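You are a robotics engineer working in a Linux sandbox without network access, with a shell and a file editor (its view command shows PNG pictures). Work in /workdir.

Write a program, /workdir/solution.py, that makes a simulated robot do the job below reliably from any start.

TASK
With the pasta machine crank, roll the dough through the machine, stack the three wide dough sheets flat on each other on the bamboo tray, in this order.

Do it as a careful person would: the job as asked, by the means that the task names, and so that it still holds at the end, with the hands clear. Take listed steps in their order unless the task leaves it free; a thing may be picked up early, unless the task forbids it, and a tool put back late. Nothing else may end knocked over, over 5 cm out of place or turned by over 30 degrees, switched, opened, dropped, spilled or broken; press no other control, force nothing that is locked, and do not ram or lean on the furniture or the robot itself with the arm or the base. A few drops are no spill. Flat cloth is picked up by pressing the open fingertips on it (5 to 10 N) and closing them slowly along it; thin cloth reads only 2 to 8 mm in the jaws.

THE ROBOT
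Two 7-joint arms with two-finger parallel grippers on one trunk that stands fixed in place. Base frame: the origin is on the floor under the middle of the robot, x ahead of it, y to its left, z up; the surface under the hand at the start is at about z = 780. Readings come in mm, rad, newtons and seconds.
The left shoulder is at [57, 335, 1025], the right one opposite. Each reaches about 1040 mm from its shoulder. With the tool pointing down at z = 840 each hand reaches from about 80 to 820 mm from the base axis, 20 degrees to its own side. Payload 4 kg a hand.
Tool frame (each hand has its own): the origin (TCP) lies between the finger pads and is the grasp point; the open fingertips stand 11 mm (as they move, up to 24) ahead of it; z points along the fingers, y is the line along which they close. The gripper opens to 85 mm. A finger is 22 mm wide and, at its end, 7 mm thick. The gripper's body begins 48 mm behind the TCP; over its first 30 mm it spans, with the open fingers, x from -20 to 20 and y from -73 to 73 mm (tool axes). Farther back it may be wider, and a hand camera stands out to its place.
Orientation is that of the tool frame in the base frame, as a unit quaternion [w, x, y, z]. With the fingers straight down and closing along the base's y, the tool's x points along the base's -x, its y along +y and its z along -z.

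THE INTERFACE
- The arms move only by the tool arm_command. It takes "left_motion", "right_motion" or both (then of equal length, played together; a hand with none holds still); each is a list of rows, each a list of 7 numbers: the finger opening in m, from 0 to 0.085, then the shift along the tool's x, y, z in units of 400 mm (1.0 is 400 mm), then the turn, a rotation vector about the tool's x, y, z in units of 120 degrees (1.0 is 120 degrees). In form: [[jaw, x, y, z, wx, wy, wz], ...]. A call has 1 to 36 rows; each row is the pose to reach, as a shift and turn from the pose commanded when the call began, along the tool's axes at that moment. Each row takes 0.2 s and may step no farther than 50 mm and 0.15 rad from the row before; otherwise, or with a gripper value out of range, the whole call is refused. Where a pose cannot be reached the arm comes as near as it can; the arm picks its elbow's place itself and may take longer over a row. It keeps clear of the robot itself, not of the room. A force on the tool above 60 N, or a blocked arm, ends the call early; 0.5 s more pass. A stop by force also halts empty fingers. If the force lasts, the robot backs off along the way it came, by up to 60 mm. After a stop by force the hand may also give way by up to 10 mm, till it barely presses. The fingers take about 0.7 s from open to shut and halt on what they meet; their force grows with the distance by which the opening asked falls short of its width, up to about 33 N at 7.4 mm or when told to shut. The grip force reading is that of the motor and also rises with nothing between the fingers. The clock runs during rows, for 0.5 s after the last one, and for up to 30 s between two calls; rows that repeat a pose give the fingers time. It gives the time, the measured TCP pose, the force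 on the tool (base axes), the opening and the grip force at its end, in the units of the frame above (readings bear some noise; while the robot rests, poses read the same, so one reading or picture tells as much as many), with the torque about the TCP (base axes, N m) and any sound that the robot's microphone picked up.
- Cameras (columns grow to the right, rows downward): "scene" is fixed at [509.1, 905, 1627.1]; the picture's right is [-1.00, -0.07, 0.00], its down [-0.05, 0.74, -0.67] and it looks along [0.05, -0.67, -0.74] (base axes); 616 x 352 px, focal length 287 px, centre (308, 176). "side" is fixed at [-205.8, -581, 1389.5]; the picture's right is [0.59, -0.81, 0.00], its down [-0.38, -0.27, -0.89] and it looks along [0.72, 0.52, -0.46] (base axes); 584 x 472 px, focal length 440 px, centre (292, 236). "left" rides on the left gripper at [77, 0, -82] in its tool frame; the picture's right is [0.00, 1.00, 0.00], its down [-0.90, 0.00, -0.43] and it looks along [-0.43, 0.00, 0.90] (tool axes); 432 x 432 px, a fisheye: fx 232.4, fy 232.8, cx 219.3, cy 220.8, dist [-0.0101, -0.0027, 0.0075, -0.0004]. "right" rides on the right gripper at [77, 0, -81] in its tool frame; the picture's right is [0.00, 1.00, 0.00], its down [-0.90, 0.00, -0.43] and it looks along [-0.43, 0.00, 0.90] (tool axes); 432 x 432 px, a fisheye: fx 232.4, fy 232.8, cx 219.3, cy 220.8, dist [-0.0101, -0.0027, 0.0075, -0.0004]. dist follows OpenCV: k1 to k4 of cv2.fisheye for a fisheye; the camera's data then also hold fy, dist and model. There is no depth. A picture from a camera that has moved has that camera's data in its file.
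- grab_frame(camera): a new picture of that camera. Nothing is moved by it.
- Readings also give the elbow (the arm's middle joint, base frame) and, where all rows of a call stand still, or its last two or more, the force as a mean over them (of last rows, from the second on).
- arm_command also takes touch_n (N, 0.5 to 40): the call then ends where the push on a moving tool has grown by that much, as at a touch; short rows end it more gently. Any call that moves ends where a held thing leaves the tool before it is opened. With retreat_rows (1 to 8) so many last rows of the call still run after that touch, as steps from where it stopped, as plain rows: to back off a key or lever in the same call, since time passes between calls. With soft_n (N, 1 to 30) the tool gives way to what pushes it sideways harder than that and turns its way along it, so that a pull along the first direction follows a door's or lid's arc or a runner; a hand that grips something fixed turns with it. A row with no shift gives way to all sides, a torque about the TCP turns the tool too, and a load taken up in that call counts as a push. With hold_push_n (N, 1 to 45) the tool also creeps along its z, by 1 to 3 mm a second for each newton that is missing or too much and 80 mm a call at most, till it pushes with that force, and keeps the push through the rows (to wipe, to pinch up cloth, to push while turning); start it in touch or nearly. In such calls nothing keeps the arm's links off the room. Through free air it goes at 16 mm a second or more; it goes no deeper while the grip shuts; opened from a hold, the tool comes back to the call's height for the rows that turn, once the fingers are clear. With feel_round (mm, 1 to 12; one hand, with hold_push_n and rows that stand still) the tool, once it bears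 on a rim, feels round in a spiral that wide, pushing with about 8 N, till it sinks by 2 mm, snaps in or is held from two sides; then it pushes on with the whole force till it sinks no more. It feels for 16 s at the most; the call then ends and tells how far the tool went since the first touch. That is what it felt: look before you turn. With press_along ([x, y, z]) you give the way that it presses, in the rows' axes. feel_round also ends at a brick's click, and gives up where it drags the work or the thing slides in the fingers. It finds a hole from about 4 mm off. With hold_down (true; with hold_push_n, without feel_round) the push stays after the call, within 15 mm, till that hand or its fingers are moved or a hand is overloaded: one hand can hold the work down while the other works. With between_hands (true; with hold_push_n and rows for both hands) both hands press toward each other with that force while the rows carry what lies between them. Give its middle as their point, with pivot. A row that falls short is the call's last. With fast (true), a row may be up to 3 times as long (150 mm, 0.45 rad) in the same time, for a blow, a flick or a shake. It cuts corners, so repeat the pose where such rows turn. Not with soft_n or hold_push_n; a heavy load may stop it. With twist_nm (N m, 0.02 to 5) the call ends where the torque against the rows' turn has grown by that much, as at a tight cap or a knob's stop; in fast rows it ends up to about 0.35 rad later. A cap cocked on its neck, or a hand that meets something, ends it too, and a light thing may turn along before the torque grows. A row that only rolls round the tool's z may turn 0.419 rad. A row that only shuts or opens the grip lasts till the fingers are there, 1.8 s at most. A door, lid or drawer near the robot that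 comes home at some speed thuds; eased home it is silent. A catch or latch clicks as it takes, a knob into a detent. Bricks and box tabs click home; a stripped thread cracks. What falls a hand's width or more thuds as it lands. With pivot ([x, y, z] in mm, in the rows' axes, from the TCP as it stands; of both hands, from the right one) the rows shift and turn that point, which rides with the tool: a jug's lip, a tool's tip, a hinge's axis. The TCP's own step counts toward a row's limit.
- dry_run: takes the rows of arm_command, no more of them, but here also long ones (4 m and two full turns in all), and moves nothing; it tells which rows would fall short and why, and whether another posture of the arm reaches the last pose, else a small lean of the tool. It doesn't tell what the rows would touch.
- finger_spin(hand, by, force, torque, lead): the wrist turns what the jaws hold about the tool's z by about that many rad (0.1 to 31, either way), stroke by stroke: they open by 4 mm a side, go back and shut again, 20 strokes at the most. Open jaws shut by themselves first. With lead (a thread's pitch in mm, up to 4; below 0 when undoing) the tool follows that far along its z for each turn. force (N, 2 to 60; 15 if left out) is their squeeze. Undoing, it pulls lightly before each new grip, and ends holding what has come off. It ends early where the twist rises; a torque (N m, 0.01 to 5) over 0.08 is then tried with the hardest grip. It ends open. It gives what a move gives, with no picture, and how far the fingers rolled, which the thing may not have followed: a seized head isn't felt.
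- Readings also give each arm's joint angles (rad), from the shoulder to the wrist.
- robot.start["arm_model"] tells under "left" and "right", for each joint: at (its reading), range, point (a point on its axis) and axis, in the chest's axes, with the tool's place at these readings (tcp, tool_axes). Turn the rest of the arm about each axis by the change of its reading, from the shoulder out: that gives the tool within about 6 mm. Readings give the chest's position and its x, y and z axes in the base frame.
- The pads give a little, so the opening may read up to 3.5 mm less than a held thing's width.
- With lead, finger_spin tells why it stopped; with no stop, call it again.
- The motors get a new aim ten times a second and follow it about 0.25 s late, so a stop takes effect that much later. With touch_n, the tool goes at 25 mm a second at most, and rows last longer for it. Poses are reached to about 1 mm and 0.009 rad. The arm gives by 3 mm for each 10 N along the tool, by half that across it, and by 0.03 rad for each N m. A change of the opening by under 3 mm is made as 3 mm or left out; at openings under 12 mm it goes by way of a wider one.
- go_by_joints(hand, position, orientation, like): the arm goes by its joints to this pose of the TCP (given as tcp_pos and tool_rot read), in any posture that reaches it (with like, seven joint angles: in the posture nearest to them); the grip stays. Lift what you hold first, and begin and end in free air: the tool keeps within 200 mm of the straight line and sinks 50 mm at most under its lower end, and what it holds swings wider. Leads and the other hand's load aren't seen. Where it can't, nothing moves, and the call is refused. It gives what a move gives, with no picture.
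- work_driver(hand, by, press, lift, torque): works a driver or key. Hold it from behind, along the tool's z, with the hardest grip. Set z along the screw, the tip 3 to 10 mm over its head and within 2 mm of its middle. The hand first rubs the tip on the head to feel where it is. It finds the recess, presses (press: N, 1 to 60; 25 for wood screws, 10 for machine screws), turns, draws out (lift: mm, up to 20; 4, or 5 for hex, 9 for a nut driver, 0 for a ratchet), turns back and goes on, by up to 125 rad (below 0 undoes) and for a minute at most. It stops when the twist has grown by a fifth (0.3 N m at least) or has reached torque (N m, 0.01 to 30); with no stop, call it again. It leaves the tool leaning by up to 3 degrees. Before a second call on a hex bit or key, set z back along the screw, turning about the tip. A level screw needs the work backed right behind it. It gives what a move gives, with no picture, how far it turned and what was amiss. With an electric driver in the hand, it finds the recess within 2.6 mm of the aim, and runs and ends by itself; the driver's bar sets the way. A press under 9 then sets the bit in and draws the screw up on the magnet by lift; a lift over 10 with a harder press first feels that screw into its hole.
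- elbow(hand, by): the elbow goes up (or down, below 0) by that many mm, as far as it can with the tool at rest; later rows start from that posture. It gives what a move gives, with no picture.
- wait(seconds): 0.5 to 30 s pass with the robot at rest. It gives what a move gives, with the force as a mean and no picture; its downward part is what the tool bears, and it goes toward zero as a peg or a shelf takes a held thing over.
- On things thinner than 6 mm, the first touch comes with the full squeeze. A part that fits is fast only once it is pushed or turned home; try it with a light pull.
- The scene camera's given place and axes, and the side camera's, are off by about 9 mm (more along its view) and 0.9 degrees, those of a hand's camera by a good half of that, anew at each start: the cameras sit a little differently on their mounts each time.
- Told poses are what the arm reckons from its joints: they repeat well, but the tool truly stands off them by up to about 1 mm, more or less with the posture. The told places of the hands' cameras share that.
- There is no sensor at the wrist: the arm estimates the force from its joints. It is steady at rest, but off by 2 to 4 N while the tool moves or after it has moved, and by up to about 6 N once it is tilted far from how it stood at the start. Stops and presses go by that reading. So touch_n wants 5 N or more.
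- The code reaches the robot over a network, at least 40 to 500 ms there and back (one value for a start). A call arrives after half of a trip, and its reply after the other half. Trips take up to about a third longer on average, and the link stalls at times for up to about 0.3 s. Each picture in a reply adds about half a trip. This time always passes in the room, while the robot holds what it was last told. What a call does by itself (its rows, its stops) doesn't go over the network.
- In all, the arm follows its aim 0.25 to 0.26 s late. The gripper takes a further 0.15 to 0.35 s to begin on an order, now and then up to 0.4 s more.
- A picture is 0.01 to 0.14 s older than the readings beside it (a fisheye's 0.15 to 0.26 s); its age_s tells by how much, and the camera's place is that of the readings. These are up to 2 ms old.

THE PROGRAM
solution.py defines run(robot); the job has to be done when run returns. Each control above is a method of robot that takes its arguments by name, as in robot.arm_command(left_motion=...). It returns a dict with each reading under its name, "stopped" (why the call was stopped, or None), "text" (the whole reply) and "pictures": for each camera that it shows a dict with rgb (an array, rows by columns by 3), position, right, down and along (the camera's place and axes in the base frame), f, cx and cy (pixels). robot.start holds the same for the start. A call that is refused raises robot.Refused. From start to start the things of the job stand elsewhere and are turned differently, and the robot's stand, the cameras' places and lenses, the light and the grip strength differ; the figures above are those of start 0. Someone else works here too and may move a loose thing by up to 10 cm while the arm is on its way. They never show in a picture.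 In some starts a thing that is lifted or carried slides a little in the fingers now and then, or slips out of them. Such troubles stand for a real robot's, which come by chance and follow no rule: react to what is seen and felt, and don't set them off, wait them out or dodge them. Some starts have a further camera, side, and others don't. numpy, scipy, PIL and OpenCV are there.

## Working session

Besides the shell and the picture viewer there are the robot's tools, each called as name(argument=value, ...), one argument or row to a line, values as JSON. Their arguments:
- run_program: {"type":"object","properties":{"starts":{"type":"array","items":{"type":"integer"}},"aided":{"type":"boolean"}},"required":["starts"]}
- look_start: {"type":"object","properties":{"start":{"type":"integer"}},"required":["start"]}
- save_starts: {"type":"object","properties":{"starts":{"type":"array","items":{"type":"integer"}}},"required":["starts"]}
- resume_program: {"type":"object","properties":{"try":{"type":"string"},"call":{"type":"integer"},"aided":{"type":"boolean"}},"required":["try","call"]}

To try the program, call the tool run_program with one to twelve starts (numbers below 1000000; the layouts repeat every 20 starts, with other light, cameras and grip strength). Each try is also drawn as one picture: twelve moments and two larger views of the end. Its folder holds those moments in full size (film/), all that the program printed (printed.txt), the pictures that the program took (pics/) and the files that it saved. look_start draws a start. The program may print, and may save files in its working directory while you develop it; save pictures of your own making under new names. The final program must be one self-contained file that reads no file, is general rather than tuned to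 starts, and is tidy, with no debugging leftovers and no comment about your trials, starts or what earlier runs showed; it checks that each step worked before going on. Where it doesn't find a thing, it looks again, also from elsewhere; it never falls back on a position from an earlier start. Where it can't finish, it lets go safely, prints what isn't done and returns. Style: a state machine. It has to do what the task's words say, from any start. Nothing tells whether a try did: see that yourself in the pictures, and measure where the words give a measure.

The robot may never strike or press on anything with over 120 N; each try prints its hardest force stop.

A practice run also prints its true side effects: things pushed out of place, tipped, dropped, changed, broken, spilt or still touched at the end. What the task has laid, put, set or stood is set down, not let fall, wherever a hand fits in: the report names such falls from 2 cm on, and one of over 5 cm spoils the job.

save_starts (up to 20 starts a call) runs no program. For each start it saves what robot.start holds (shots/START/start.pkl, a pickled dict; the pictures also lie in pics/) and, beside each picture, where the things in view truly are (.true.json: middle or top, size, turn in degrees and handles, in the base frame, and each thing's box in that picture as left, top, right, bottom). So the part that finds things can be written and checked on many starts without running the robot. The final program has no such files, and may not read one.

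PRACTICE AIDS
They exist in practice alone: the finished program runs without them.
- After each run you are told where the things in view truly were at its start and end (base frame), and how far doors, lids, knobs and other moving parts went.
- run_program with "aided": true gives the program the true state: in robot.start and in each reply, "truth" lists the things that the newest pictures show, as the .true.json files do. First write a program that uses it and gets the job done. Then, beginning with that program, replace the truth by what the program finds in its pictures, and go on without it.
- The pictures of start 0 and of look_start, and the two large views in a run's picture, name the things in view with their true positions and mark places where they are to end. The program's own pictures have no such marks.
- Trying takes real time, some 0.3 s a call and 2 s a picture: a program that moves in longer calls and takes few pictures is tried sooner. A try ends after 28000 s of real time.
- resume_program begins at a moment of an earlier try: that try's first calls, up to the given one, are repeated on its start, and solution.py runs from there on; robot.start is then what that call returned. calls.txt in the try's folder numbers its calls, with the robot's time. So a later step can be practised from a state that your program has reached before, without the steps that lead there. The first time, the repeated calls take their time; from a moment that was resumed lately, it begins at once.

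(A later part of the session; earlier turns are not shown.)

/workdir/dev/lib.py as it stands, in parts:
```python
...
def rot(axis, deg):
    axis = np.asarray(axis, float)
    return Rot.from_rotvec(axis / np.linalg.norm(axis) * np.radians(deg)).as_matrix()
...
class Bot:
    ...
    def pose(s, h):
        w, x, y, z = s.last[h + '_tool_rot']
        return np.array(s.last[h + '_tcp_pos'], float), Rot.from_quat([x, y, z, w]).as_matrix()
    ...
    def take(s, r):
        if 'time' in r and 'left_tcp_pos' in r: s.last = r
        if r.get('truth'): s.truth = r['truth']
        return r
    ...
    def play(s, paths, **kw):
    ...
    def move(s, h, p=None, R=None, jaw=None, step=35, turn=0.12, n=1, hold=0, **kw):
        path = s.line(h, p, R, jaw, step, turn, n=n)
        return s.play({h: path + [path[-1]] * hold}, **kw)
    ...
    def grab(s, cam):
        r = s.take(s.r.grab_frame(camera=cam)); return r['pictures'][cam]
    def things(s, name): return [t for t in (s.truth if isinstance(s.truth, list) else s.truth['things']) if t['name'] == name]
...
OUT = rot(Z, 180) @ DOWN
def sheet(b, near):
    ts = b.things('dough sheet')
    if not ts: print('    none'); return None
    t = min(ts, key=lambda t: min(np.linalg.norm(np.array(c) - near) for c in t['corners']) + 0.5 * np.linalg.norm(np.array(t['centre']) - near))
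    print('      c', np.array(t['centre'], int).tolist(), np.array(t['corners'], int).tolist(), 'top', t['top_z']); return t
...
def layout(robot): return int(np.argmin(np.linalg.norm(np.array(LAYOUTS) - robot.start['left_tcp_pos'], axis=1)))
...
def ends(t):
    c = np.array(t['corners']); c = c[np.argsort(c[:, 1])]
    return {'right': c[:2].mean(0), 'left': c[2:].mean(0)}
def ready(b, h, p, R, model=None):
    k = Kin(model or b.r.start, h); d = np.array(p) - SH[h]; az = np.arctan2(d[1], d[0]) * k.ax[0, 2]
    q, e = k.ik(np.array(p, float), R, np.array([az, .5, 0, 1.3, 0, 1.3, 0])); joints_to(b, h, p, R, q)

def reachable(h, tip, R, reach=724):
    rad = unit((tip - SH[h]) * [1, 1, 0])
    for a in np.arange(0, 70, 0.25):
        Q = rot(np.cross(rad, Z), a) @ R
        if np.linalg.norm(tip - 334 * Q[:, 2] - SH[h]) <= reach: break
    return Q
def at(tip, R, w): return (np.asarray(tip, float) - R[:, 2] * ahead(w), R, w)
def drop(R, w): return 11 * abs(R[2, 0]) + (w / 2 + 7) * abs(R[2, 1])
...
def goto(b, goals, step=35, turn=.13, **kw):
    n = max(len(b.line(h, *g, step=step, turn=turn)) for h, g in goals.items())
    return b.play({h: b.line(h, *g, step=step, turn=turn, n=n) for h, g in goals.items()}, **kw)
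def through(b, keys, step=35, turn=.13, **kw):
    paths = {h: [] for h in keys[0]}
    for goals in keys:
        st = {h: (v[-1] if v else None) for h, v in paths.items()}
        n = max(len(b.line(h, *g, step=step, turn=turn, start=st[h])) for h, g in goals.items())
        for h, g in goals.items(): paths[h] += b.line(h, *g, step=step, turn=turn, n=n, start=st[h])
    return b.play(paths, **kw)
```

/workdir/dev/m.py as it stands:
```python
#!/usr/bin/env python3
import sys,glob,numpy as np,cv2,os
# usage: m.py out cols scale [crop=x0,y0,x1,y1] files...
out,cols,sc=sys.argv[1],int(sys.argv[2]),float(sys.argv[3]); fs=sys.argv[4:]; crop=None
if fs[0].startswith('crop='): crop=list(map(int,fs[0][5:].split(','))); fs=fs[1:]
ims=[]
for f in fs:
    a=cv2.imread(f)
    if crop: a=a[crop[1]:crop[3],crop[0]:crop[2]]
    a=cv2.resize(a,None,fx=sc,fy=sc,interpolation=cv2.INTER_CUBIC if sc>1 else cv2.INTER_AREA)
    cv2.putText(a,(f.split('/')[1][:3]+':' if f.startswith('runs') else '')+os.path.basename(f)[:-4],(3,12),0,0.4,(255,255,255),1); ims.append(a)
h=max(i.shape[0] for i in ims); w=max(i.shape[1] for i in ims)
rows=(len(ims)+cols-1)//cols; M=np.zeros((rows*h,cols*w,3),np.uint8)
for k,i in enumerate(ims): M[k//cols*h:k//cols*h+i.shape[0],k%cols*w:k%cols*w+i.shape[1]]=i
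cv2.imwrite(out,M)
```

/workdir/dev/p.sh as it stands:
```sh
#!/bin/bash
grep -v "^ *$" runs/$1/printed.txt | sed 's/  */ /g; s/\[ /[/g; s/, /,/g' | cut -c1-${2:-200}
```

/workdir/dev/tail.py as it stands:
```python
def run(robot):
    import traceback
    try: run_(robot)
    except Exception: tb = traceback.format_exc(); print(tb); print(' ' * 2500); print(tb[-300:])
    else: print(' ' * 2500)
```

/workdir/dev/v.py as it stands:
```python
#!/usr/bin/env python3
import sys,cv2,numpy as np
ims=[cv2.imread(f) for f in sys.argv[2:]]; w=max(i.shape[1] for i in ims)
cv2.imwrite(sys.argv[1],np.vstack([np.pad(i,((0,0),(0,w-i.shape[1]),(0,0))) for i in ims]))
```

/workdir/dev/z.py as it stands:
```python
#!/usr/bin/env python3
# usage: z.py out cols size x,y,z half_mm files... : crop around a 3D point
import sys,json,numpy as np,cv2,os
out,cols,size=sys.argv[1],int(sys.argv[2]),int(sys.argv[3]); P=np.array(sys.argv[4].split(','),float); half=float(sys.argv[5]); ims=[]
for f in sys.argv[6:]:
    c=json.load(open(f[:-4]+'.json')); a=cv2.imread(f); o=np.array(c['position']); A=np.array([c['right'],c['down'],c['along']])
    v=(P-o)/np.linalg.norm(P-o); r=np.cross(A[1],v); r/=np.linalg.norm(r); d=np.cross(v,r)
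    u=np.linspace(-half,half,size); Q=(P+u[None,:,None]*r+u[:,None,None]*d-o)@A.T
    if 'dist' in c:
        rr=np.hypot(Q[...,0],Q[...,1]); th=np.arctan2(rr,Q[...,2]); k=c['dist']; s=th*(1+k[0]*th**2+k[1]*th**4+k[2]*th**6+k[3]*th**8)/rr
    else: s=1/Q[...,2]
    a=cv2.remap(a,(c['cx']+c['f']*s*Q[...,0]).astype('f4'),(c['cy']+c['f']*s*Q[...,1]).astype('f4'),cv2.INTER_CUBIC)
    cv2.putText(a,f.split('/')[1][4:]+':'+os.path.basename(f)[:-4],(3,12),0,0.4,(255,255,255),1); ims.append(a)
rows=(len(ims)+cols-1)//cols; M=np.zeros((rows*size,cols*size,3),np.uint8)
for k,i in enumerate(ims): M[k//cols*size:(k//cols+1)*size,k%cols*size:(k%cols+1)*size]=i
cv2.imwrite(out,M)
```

run_program(
  starts=[1,4,2,16],
  aided=true,
)

```text
start 1: the program ran to its end; ended at 38 s after 18 calls; force stops 0; side effects: spatula is still touched; picture: runs/012_start1/film.png
truly, at the start (base frame, mm): pasta machine crank middle [503.0, -495.0, 871.0], turned to -0.0 degrees (shut 0.0, open 360.0); flattened dough piece middle [532.0, -547.0, 901.0]; dough sheet middle [804.0, -276.0, 782.0]; dough sheet middle [740.0, -286.0, 782.0]; dough sheet middle [676.0, -285.0, 782.0]; bamboo tray middle [636.0, 440.0, 796.0], turned -83.0 degrees; dough lump middle [616.0, 74.0, 827.0]; floury dough bowl middle [608.0, 58.0, 827.0], turned -90.0 degrees; purple spatula middle [522.0, -296.0, 784.0], turned -151.0 degrees; dough ball middle [797.0, 105.0, 797.0]; plain roller middle [566.0, -548.0, 880.0], turned to -0.0 degrees (shut 0.0, open 360.0); dough ball middle [811.0, 57.0, 797.0]
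truly, at the end (base frame, mm): pasta machine crank middle [503.0, -495.0, 871.0], turned to -0.0 degrees (shut 0.0, open 360.0); flattened dough piece middle [532.0, -547.0, 901.0]; dough sheet middle [805.0, -276.0, 782.0]; dough sheet middle [746.0, -286.0, 782.0]; dough sheet middle [690.0, -285.0, 782.0]; bamboo tray middle [636.0, 440.0, 796.0], turned -83.0 degrees; purple spatula middle [561.0, -284.0, 835.0], turned 180.0 degrees; dough lump middle [616.0, 74.0, 827.0]; floury dough bowl middle [608.0, 58.0, 827.0], turned -90.0 degrees; plain roller middle [566.0, -548.0, 880.0], turned to -0.0 degrees (shut 0.0, open 360.0); thickness dial middle [668.0, -536.0, 880.0], turned to 45.0 degrees (shut 0.0, open 270.0); right wide noodle roller middle [562.0, -617.0, 887.0], turned to 0.0 degrees (shut 0.0, open 360.0); dough ball middle [797.0, 105.0, 797.0]; dough ball middle [811.0, 57.0, 797.0]; right fine noodle roller middle [560.0, -652.0, 887.0], turned to 0.0 degrees (shut 0.0, open 360.0); baking powder tub middle [750.0, -585.0, 835.0], turned 100.0 degrees
truly, parts that move: pasta machine crank turns from 0 (shut) to 360 (open) degrees: -0 at the start, -0 to -0 on the way, -0 at the end; plain roller turns from 0 (shut) to 360 (open) degrees: -0 at the start, -0 to -0 on the way, -0 at the end; thickness dial turns from 0 (shut) to 270 (open) degrees: 45 at the start, 45 to 45 on the way, 45 at the end; right wide noodle roller turns from 0 (shut) to 360 (open) degrees: 0 at the start, 0 to 0 on the way, 0 at the end; right fine noodle roller turns from 0 (shut) to 360 (open) degrees: 0 at the start, 0 to 0 on the way, 0 at the end

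start 4: the program ran to its end; ended at 19 s after 12 calls; force stops 0; side effects: spatula is still touched; picture: runs/012_start4/film.png
truly, at the start (base frame, mm): pasta machine crank middle [503.0, -495.0, 871.0], turned to -0.0 degrees (shut 0.0, open 360.0); flattened dough piece middle [532.0, -547.0, 901.0]; dough sheet middle [804.0, -276.0, 782.0]; dough sheet middle [740.0, -286.0, 782.0]; dough sheet middle [676.0, -285.0, 782.0]; bamboo tray middle [722.0, 445.0, 796.0], turned -85.0 degrees; purple spatula middle [522.0, -296.0, 784.0], turned -151.0 degrees; plain roller middle [566.0, -548.0, 880.0], turned to -0.0 degrees (shut 0.0, open 360.0); dough lump middle [616.0, 74.0, 827.0]; floury dough bowl middle [608.0, 58.0, 827.0], turned -90.0 degrees; thickness dial middle [668.0, -536.0, 880.0], turned to 45.0 degrees (shut 0.0, open 270.0); left wide noodle roller middle [563.0, -600.0, 887.0], turned to 0.0 degrees (shut 0.0, open 360.0); right wide noodle roller middle [562.0, -617.0, 887.0], turned to 0.0 degrees (shut 0.0, open 360.0); left fine noodle roller middle [561.0, -635.0, 887.0], turned to 0.0 degrees (shut 0.0, open 360.0); right fine noodle roller middle [560.0, -652.0, 887.0], turned to 0.0 degrees (shut 0.0, open 360.0)
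truly, at the end (base frame, mm): pasta machine crank middle [503.0, -495.0, 871.0], turned to -0.0 degrees (shut 0.0, open 360.0); flattened dough piece middle [532.0, -547.0, 901.0]; dough sheet middle [809.0, -277.0, 782.0]; dough sheet middle [750.0, -287.0, 782.0]; dough sheet middle [690.0, -286.0, 782.0]; bamboo tray middle [722.0, 445.0, 796.0], turned -85.0 degrees; purple spatula middle [562.0, -284.0, 834.0], turned -180.0 degrees; plain roller middle [566.0, -548.0, 880.0], turned to -0.0 degrees (shut 0.0, open 360.0); thickness dial middle [668.0, -536.0, 880.0], turned to 45.0 degrees (shut 0.0, open 270.0); dough lump middle [616.0, 74.0, 827.0]; floury dough bowl middle [608.0, 58.0, 827.0], turned -90.0 degrees; baking powder tub middle [750.0, -585.0, 835.0], turned 100.0 degrees; baking powder lid middle [750.0, -585.0, 884.0], turned 100.0 degrees; dough ball middle [864.0, -93.0, 795.0]; blue plastic basin middle [814.0, -586.0, 829.0], turned -90.0 degrees; dough ball middle [862.0, -39.0, 795.0]
truly, parts that move: pasta machine crank turns from 0 (shut) to 360 (open) degrees: -0 at the start, -0 to -0 on the way, -0 at the end; plain roller turns from 0 (shut) to 360 (open) degrees: -0 at the start, -0 to -0 on the way, -0 at the end; thickness dial turns from 0 (shut) to 270 (open) degrees: 45 at the start, 45 to 45 on the way, 45 at the end; left wide noodle roller turns from 0 (shut) to 360 (open) degrees: 0 at the start, 0 to 0 on the way, 0 at the end; right wide noodle roller turns from 0 (shut) to 360 (open) degrees: 0 at the start, 0 to 0 on the way, 0 at the end; left fine noodle roller turns from 0 (shut) to 360 (open) degrees: 0 at the start, 0 to 0 on the way, 0 at the end; right fine noodle roller turns from 0 (shut) to 360 (open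) degrees: 0 at the start, 0 to 0 on the way, 0 at the end

start 2: the program ran to its end; ended at 55 s after 27 calls; force stops 0; side effects: none; picture: runs/012_start2/film.png
truly, at the start (base frame, mm): pasta machine crank middle [503.0, -495.0, 871.0], turned to -0.0 degrees (shut 0.0, open 360.0); flattened dough piece middle [532.0, -547.0, 901.0]; dough sheet middle [804.0, -276.0, 782.0]; dough sheet middle [740.0, -286.0, 782.0]; dough sheet middle [676.0, -285.0, 782.0]; bamboo tray middle [645.0, 463.0, 796.0], turned -94.0 degrees; purple spatula middle [522.0, -296.0, 784.0], turned -151.0 degrees; dough lump middle [616.0, 74.0, 827.0]; floury dough bowl middle [608.0, 58.0, 827.0], turned -90.0 degrees; plain roller middle [566.0, -548.0, 880.0], turned to -0.0 degrees (shut 0.0, open 360.0); thickness dial middle [668.0, -536.0, 880.0], turned to 45.0 degrees (shut 0.0, open 270.0); left wide noodle roller middle [563.0, -600.0, 887.0], turned to 0.0 degrees (shut 0.0, open 360.0); right wide noodle roller middle [562.0, -617.0, 887.0], turned to 0.0 degrees (shut 0.0, open 360.0); left fine noodle roller middle [561.0, -635.0, 887.0], turned to 0.0 degrees (shut 0.0, open 360.0); right fine noodle roller middle [560.0, -652.0, 887.0], turned to 0.0 degrees (shut 0.0, open 360.0); dough ball middle [797.0, 105.0, 797.0]
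truly, at the end (base frame, mm): pasta machine crank middle [503.0, -495.0, 871.0], turned to -0.0 degrees (shut 0.0, open 360.0); flattened dough piece middle [532.0, -547.0, 901.0]; dough sheet middle [804.0, -276.0, 782.0]; dough sheet middle [708.0, -291.0, 789.0]; dough sheet middle [674.0, -225.0, 785.0]; bamboo tray middle [645.0, 463.0, 796.0], turned -94.0 degrees; dough ball middle [864.0, -93.0, 795.0]; purple spatula middle [523.0, -298.0, 784.0], turned -140.0 degrees; dough ball middle [910.0, -85.0, 795.0]; dough ball middle [862.0, -39.0, 795.0]; thickness dial middle [668.0, -536.0, 880.0], turned to 45.0 degrees (shut 0.0, open 270.0); dough lump middle [616.0, 74.0, 827.0]; floury dough bowl middle [608.0, 58.0, 827.0], turned -90.0 degrees; dough ball middle [909.0, -37.0, 796.0]; dough ball middle [867.0, 9.0, 797.0]; baking powder lid middle [750.0, -585.0, 884.0], turned 100.0 degrees
truly, parts that move: pasta machine crank turns from 0 (shut) to 360 (open) degrees: -0 at the start, -0 to -0 on the way, -0 at the end; plain roller turns from 0 (shut) to 360 (open) degrees: -0 at the start, -0 to -0 on the way, -0 at the end; thickness dial turns from 0 (shut) to 270 (open) degrees: 45 at the start, 45 to 45 on the way, 45 at the end; left wide noodle roller turns from 0 (shut) to 360 (open) degrees: 0 at the start, 0 to 0 on the way, 0 at the end; right wide noodle roller turns from 0 (shut) to 360 (open) degrees: 0 at the start, 0 to 0 on the way, 0 at the end; left fine noodle roller turns from 0 (shut) to 360 (open) degrees: 0 at the start, 0 to 0 on the way, 0 at the end; right fine noodle roller turns from 0 (shut) to 360 (open) degrees: 0 at the start, 0 to 0 on the way, 0 at the end
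                                                                                                                                                                                                                                                                                                                                                                                                                                                                                                                                                                                                                                                                                                                                                                                                                                                                                                                                                                                                                                                                                                                                                                                                                                                                                                                                                                                                                                                                                                                                                                                                                                                                                                                                                                                                                                                                                                                                                                                                                                                                                                                                                                                                                                                                                      
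^^^^^^^^^^^^^^^^^^^^^^^^^^^^^^^^^^^^^^^^^^^^^^^
           ~~~~~~~~~~~~^^
Refused: row 1 steps farther than a row can; nothing moved

start 16: the program ran to its end; ended at 106 s after 46 calls; force stops 0; side effects: none; picture: runs/012_start16/film.png
truly, at the start (base frame, mm): pasta machine crank middle [503.0, -495.0, 871.0], turned to -0.0 degrees (shut 0.0, open 360.0); flattened dough piece middle [532.0, -547.0, 901.0]; dough sheet middle [804.0, -276.0, 782.0]; dough sheet middle [740.0, -286.0, 782.0]; dough sheet middle [676.0, -285.0, 782.0]; bamboo tray middle [662.0, 468.0, 796.0], turned -88.0 degrees; purple spatula middle [522.0, -296.0, 784.0], turned -151.0 degrees; dough lump middle [616.0, 74.0, 827.0]; floury dough bowl middle [608.0, 58.0, 827.0], turned -90.0 degrees; plain roller middle [566.0, -548.0, 880.0], turned to -0.0 degrees (shut 0.0, open 360.0); thickness dial middle [668.0, -536.0, 880.0], turned to 45.0 degrees (shut 0.0, open 270.0); left wide noodle roller middle [563.0, -600.0, 887.0], turned to 0.0 degrees (shut 0.0, open 360.0); right wide noodle roller middle [562.0, -617.0, 887.0], turned to 0.0 degrees (shut 0.0, open 360.0); left fine noodle roller middle [561.0, -635.0, 887.0], turned to 0.0 degrees (shut 0.0, open 360.0); right fine noodle roller middle [560.0, -652.0, 887.0], turned to 0.0 degrees (shut 0.0, open 360.0)
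truly, at the end (base frame, mm): pasta machine crank middle [503.0, -495.0, 871.0], turned to -0.0 degrees (shut 0.0, open 360.0); flattened dough piece middle [532.0, -547.0, 901.0]; dough sheet middle [802.0, -282.0, 785.0]; dough sheet middle [737.0, -286.0, 782.0]; dough sheet middle [676.0, -304.0, 785.0]; bamboo tray middle [662.0, 468.0, 796.0], turned -88.0 degrees; dough ball middle [864.0, -93.0, 795.0]; dough ball middle [910.0, -85.0, 795.0]; margarine lid middle [865.0, -563.0, 866.0], turned -65.0 degrees; margarine tub middle [865.0, -563.0, 826.0], turned -65.0 degrees; thickness dial middle [668.0, -536.0, 880.0], turned to 45.0 degrees (shut 0.0, open 270.0); blue plastic basin middle [814.0, -586.0, 829.0], turned -90.0 degrees; purple spatula middle [522.0, -296.0, 784.0], turned -151.0 degrees; baking powder tub middle [750.0, -585.0, 835.0], turned 100.0 degrees; baking powder lid middle [750.0, -585.0, 884.0], turned 100.0 degrees; dough ball middle [862.0, -39.0, 795.0]
truly, parts that move: pasta machine crank turns from 0 (shut) to 360 (open) degrees: -0 at the start, -0 to -0 on the way, -0 at the end; plain roller turns from 0 (shut) to 360 (open) degrees: -0 at the start, -0 to -0 on the way, -0 at the end; thickness dial turns from 0 (shut) to 270 (open) degrees: 45 at the start, 45 to 45 on the way, 45 at the end; left wide noodle roller turns from 0 (shut) to 360 (open) degrees: 0 at the start, 0 to 0 on the way, 0 at the end; right wide noodle roller turns from 0 (shut) to 360 (open) degrees: 0 at the start, 0 to 0 on the way, 0 at the end; left fine noodle roller turns from 0 (shut) to 360 (open) degrees: 0 at the start, 0 to 0 on the way, 0 at the end; right fine noodle roller turns from 0 (shut) to 360 (open) degrees: 0 at the start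, 0 to 0 on the way, 0 at the end
```

```bash
cd /workdir; dev/p.sh 012_start1 170| tail -n +3; for s in 2 16; do echo == $s; dev/p.sh 012_start$s | tail -n +3 | grep -v "File\|\^\^\|return\|raise" | head -28; done;  python3 dev/m.py dev/a.png 5 1.1 crop=70,70,370,370 $(ls runs/012_start1/pics/*{left,right}.png | grep -v 000_| head -5) $(ls runs/012_start2/pics/*right.png | tail -n +2| head -4) $(ls runs/012_start16/pics/*right.png | tail -n +2); python3 dev/z.py dev/b.png 5 330 720,-270,860 120 $(ls runs/012_start{2,16}/pics/*side.png | grep -v 000_); python3 dev/v.py dev/c.png dev/a.png dev/b.png
```

```text
[r grip] 14s t=13.7 tip=[478.5 -320.1 780.7] F=[-0.4,0.5,-0.4] w=19.6 g=24.4 
[joints] wall=30 t=27.7 p=[520.2 -50.1 949.7] dp=[0.2 -0.1 -0.3] F=[-1.9,-2.6,0.6] w=85.1 g=0.0 
[0.34,0.637,0.063,1.682,-1.192,0.951,-1.056] [297.9,252.0,1362.9]
[r down] 37s t=32.9 tip=[441.4 -285.1 818.3] F=[-0.3,0.0,0.2] w=19.6 g=24.9 
 {'name': 'purple spatula','centre': [491.0,-285.0,811.0],'size': [266.0,60.0,8.0],'yaw': 180.0,'tilt': 12,'foot_top_z': [780.0,841.0]}
 c [679,-285,782] [[702,-179,781],[654,-187,783],[636,-373,782],[701,-383,781]] top 783.0
[r in] 52s t=36.9 tip=[516.3 -285.2 817.6] F=[-2.0,-0.7,0.8] w=19.6 g=25.3 
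 c [691,-285,782] [[699,-173,781],[658,-186,781],[646,-378,782],[698,-391,781]] top 785.0
 {'name': 'purple spatula','centre': [566.0,-285.0,811.0],'size': [266.0,60.0,8.0],'yaw': 180.0,'tilt': 12,'foot_top_z': [780.0,841.0]}
 c [690,-285,782] [[699,-173,781],[658,-186,781],[646,-378,782],[698,-391,781]] top 785.0
== 2
85 52 6s
 above: z=6.8 w=85.2 g=0.1 top=3 cor=[(-98,1),(-91,2),(91,1),(100,1)]
 at8: z=1.8 w=5.5 g=4.1 top=22 cor=[(-68,2),(-66,1),(64,1),(79,1)]
 shut: z=2.0 w=3.6 g=5.1 top=24 cor=[(-67,2),(-65,1),(63,1),(78,1)]
 lift: z=125.1 w=4.1 g=4.6 top=149 cor=[(35,122),(37,126),(40,126),(42,125)]
 wait: z=124.7 w=3.6 g=4.7 top=150 cor=[(35,120),(37,124),(40,124),(42,123)]
 laid: z=3.5 w=4.1 g=5.3 top=28 cor=[(-5,5),(-3,10),(58,4),(72,4)]
 spread: z=3.0 w=85.7 g=0.4 top=28 cor=[(28,9),(32,4),(96,4),(108,2)]
 free: z=69.1 w=85.2 g=0.0 top=28 cor=[(28,9),(32,4),(96,4),(108,3)]
85 25 108s
 above: z=5.3 w=85.2 g=0.1 top=3 cor=[(-67,1),(-67,1),(122,1),(124,1)]
 at8: z=1.3 w=6.7 g=2.4 top=21 cor=[(-42,2),(-39,1),(89,1),(99,1)]
 shut: z=2.1 w=2.4 g=21.0 top=23 cor=[(-40,1),(-37,1),(89,1),(99,1)]
 lift: z=125.9 w=1.9 g=19.6 top=147 cor=[(37,128),(39,125),(43,124),(53,26)]
 wait: z=125.7 w=4.1 g=0.0 top=26 cor=[(-31,3),(4,7),(36,4),(55,1)]
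 laid: z=119.2 w=4.1 g=0.1 top=26 cor=[(-32,3),(4,6),(36,4),(55,1)]
Traceback (most recent call last):
Refused: row 1 steps farther than a row can; nothing moved
Refused: row 1 steps farther than a row can; nothing moved
== 16
70 25 7s
 above: z=7.1 w=72.0 g=0.0 top=3 cor=[(-63,1),(-56,2),(125,1),(134,1)]
 at8: z=1.7 w=7.9 g=1.8 top=16 cor=[(-49,2),(-41,1),(113,1),(123,1)]
 shut: z=2.6 w=3.2 g=7.1 top=19 cor=[(-45,2),(-39,1),(113,1),(123,1)]
 lift: z=127.4 w=2.9 g=6.8 top=146 cor=[(24,92),(40,126),(40,118),(57,5)]
 wait: z=127.2 w=2.9 g=6.3 top=146 cor=[(27,90),(40,124),(40,115),(57,6)]
 laid: z=4.3 w=2.5 g=6.2 top=22 cor=[(-41,5),(0,3),(17,5),(65,1)]
 spread: z=4.0 w=86.0 g=0.7 top=15 cor=[(-63,2),(-23,4),(75,2),(80,2)]
 free: z=68.9 w=85.3 g=0.1 top=16 cor=[(-77,6),(-30,9),(60,3),(85,3)]
70 10 131s
 above: z=6.0 w=70.6 g=0.0 top=3 cor=[(-45,1),(-45,1),(146,1),(148,1)]
 at8: z=1.3 w=8.3 g=1.4 top=15 cor=[(-37,3),(-20,3),(145,1),(147,1)]
 shut: z=2.0 w=6.8 g=0.1 top=22 cor=[(-34,1),(-18,2),(145,1),(147,1)]
 lift: z=129.2 w=3.6 g=0.0 top=25 cor=[(-32,1),(-27,3),(145,1),(147,1)]
 wait: z=129.5 w=3.6 g=0.1 top=25 cor=[(-32,1),(-27,3),(145,1),(147,1)]
 laid: z=4.8 w=3.6 g=0.1 top=9 cor=[(-33,1),(-28,3),(145,1),(147,1)]
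 spread: z=1.0 w=86.0 g=0.7 top=8 cor=[(-44,1),(-34,3),(147,1),(149,1)]
 free: z=66.4 w=85.3 g=0.0 top=8 cor=[(-43,1),(-34,4),(147,1),(149,1)]
85 10 243s
 above: z=4.4 w=85.3 g=0.0 top=3 cor=[(-57,2),(-50,2),(125,1),(139,2)]
 at8: z=1.5 w=8.3 g=2.2 top=18 cor=[(-30,3),(-15,1),(101,2),(124,2)]
 shut: z=2.0 w=4.3 g=3.4 top=19 cor=[(-28,2),(-6,2),(100,2),(123,2)]
 lift: z=124.6 w=4.0 g=3.0 top=143 cor=[(19,109),(27,118),(42,123),(44,118)]
 wait: z=125.4 w=4.0 g=2.6 top=144 cor=[(35,118),(35,123),(44,116),(45,118)]
 laid: z=3.0 w=4.0 g=3.4 top=21 cor=[(-19,3),(-15,2),(60,9),(73,11)]
 spread: z=2.2 w=85.3 g=0.1 top=16 cor=[(-47,6),(-17,2),(74,7),(88,12)]
 free: z=69.2 w=85.3 g=0.0 top=15 cor=[(-52,8),(-23,2),(79,7),(86,5)]
```

View /workdir/dev/c.png

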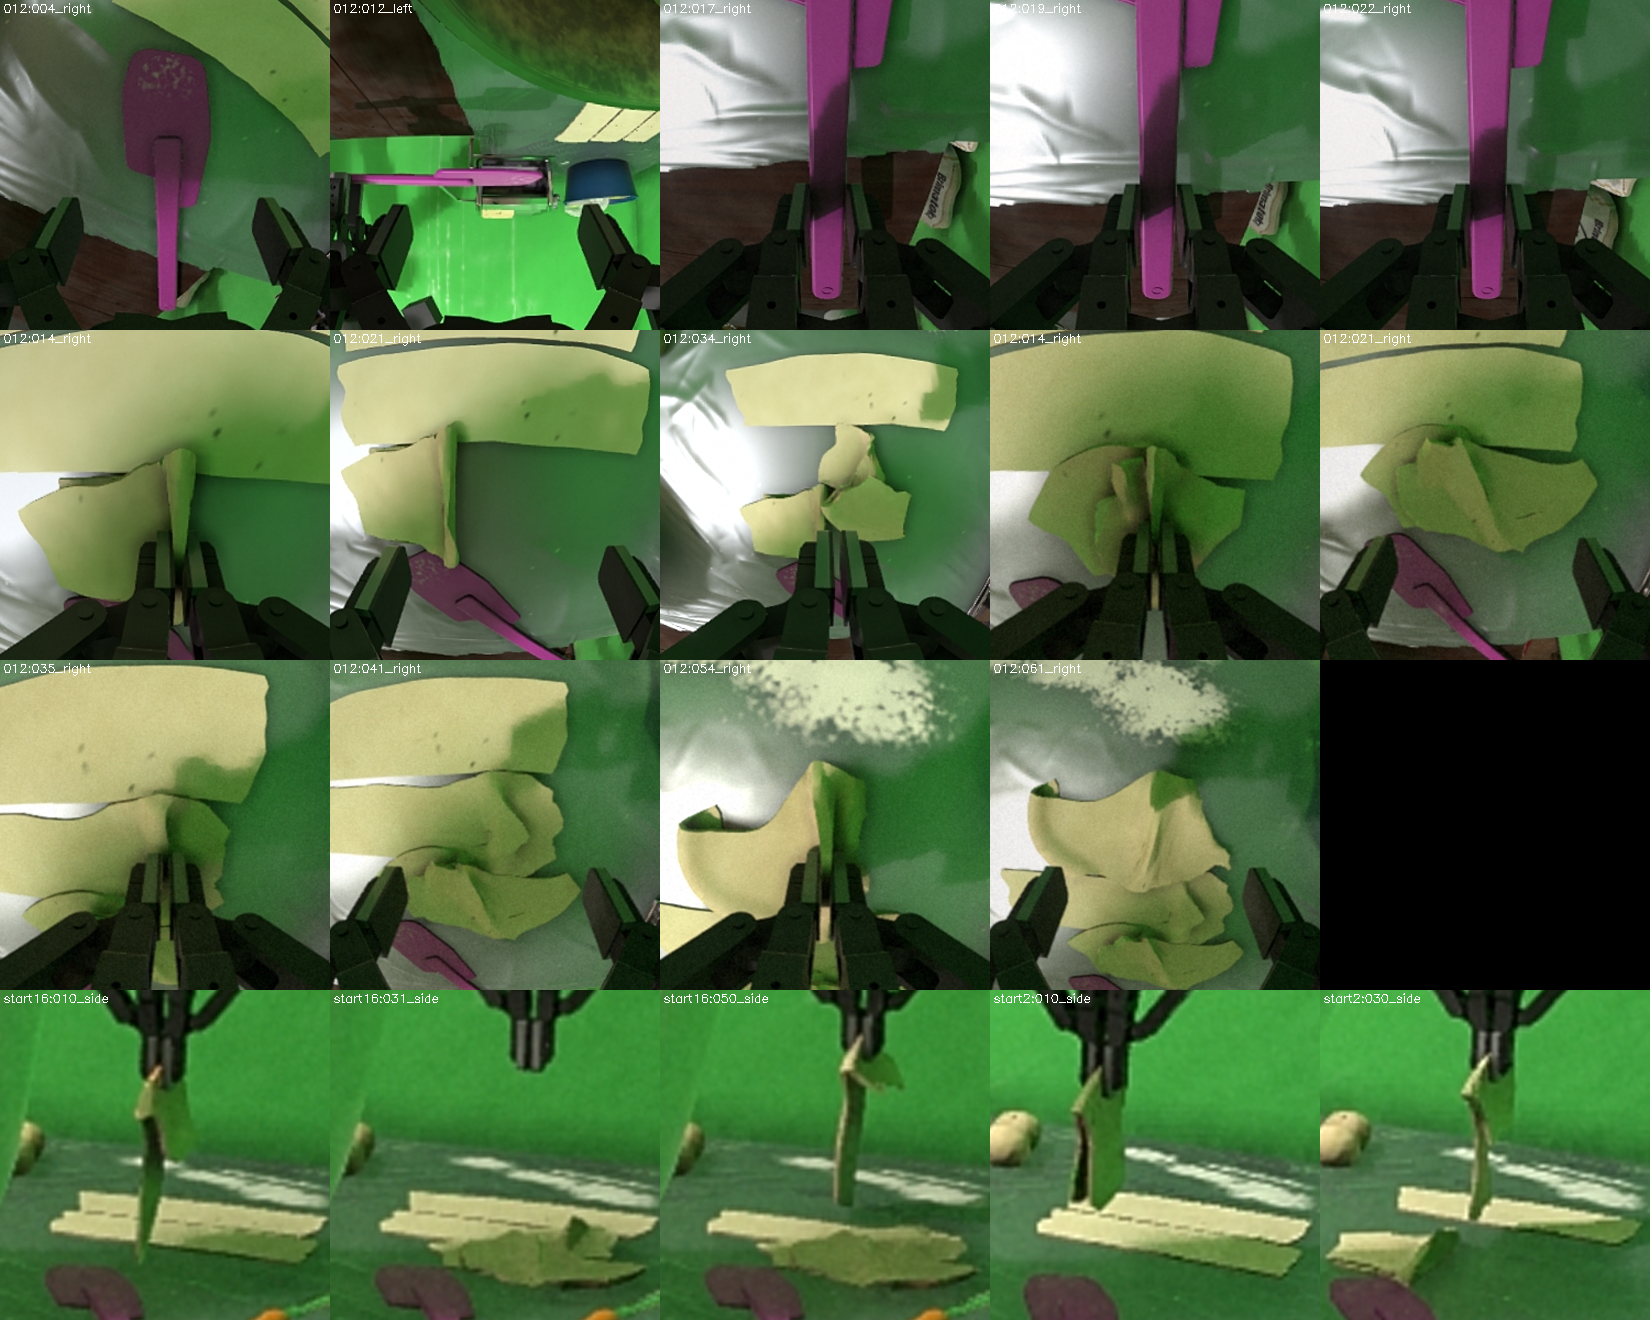

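```bash
cd /workdir
python3 - <<'EOF'
import json,glob
seen={}
for f in glob.glob('shots/*/pics/*.true.json'):
    t=json.load(open(f))
    for x in (t if isinstance(t,list) else t['things']): seen.setdefault(x['name'],(f,x))
for n,(f,x) in seen.items():
    if 'size' in x or 'strip' in n: print(n,f.split('/')[1],[int(v) for v in x['centre']],x.get('size'),x.get('foot_top_z'), {k:v for k,v in x.items() if k not in('name','centre','size','foot_top_z','box','yaw','tilt')} or '')
EOF
```

```text
bamboo tray 3 [727, 509, 796] [420.0, 490.0, 32.0] [780.0, 812.0] 
purple spatula 3 [522, -246, 784] [266.0, 60.0, 8.0] [780.0, 788.0] 
floury dough bowl 3 [608, 108, 827] [252.0, 248.0, 94.0] [780.0, 875.0] 
baking powder lid 5 [750, -685, 884] [71.0, 71.0, 10.0] [879.0, 889.0] 
rested dough strip 6 [727, 322, 791] None None {'corners': [[810.0, 305.0, 790.0], [810.0, 334.0, 791.0], [644.0, 339.0, 791.0], [644.0, 310.0, 791.0]], 'top_z': 791.0, 'own_corners': [[644.0, 339.0, 791.0], [644.0, 310.0, 791.0], [810.0, 305.0, 790.0], [810.0, 334.0, 791.0]], 'lies_open': 1.0}
```

```bash
cd /workdir; python3 dev/z.py dev/b.png 5 330 680,900,800 330 shots/{0,1,2,4,6,11,12,13,14,16}/pics/000_scene.png $(ls shots/{0,1,2,3,5,14,16,18}/pics/000_side.png) shots/0/pics/000_left.png
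```

```text
(no output)
```

View /workdir/dev/b.png

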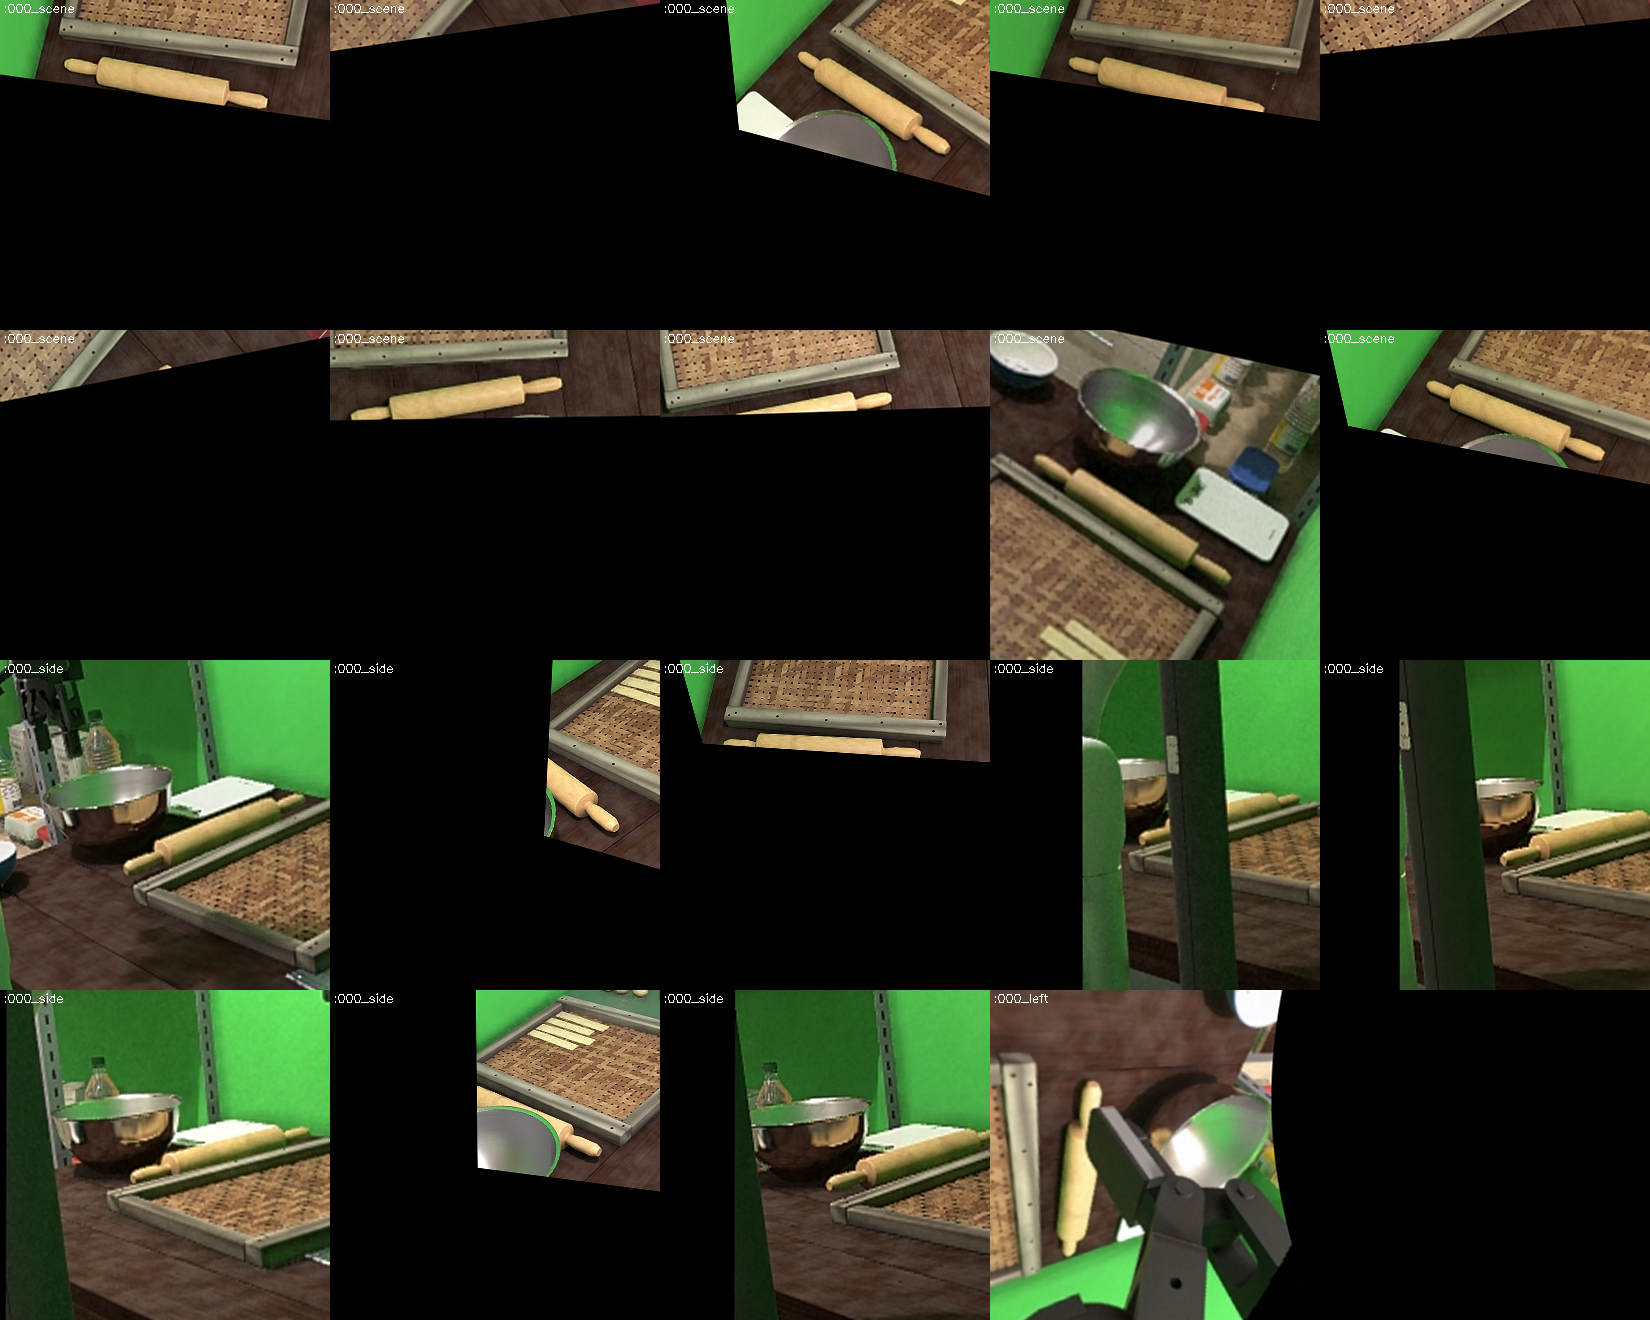

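```bash
cd /workdir; cat > dev/e10.py <<'EOF'
# kind, w0, start centre (mm inside end), end centre, gap
V = dict(A=('along', 44, 26, 26, 6), B=('along', 52, 30, 30, 6), C=('along', 60, 35, 35, 7), D=('along', 64, 37, 60, 7),
         E=('across', 44, 14, 14, 6), F=('across', 44, 25, 25, 6), G=('across', 46, 58, 58, 6), H=('along', 52, 30, 30, 8))
PLAN = {1: 'ABCDEF', 4: 'EFGHAB', 6: 'CGAEBD', 11: 'HDFBCG'}
def site(b, t, side, name):
    h = 'right'; kind, w0, s0, s1, gap = V[name]; o = Y if side == 'left' else -Y; e = ends(t)[side] * [1, 1, 0] + Z * 780; c = np.array(t['centre']); e[0] = c[0]
    B = OUT if kind == 'along' else rot(Z, 90 if side == 'right' else -90) @ OUT
    R = reachable(h, e - o * s0 + Z * 20, B, 729)
    def P(s, w, up=0):
        p = e - o * s + Z * (up + drop(R, 0)); return at(p, R if up < 25 else reachable(h, p, B), w)
    def st(tag):
        l = b.last; s = min(b.things('dough sheet'), key=lambda k: abs(k['centre'][0] - c[0]))
        print(f"  {tag}: {l[h + '_grip_width']}/{l[h + '_grasp_force']} top={s['top_z']-780:.0f}", flush=True); return s['top_z'] - 780
    print(name, int(c[0]), side)
    through(b, [{h: P(s0, w0, 45)}, {h: P(s0, w0, 7)}], step=25)
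    b.move(h, P(s0, w0, -6)[0], R, touch_n=5, step=2); dz = b.pose(h)[0][2] - P(s0, w0)[0][2]
    n = int((w0 - gap) / 3.3)
    b.play({h: [P(s0 + (s1 - s0) * u, w0 + (gap - w0) * u, dz) for u in np.r_[np.linspace(0, 1, n + 1)[1:], 1, 1]]}, hold_push_n=5); st('pinch'); b.grab(h)
    b.play({h: [P(s1, gap, 4)] * 5}); st('eased')
    through(b, [{h: P(s1 + 8, gap, 30)}, {h: P(s1 + 45, gap, 80)}], step=12); st('lift')
    b.take(b.r.wait(seconds=3)); st('wait')
    through(b, [{h: P(s1 + 8, gap, 30)}, {h: P(s1 - 2, gap, 4)}], step=12); st('laid')
    b.play({h: [P(s1 - 2, 20, 4)] * 2})
    goto(b, {h: P(s1 - 2, 20, 36)}, step=12); top = st('free')
    if top > 32: b.grab(h); return False
    through(b, [{h: P(s1 - 2, 0, 30)}]); goto(b, {h: P(s1 - 2, 0, 2.5)}, step=5)
    through(b, [{h: P(s1 - 2, 0, 30)}, {h: P(s1 - 2, 60, 45)}], step=8); top = st('stamped'); b.grab(h)
    return top <= 32
def run_(robot):
    b = Bot(robot); plan = PLAN[layout(robot)]
    sheets = sorted(b.things('dough sheet'), key=lambda t: t['centre'][0])
    ready(b, 'right', [560, -330, 1030], OUT)
    for i, name in enumerate(plan):
        if not site(b, sheets[i // 2], ('left', 'right')[i % 2], name): print('STUCK'); return
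EOF
cat dev/lib.py dev/e10.py dev/tail.py > solution.py
```

```text
(no output)
```

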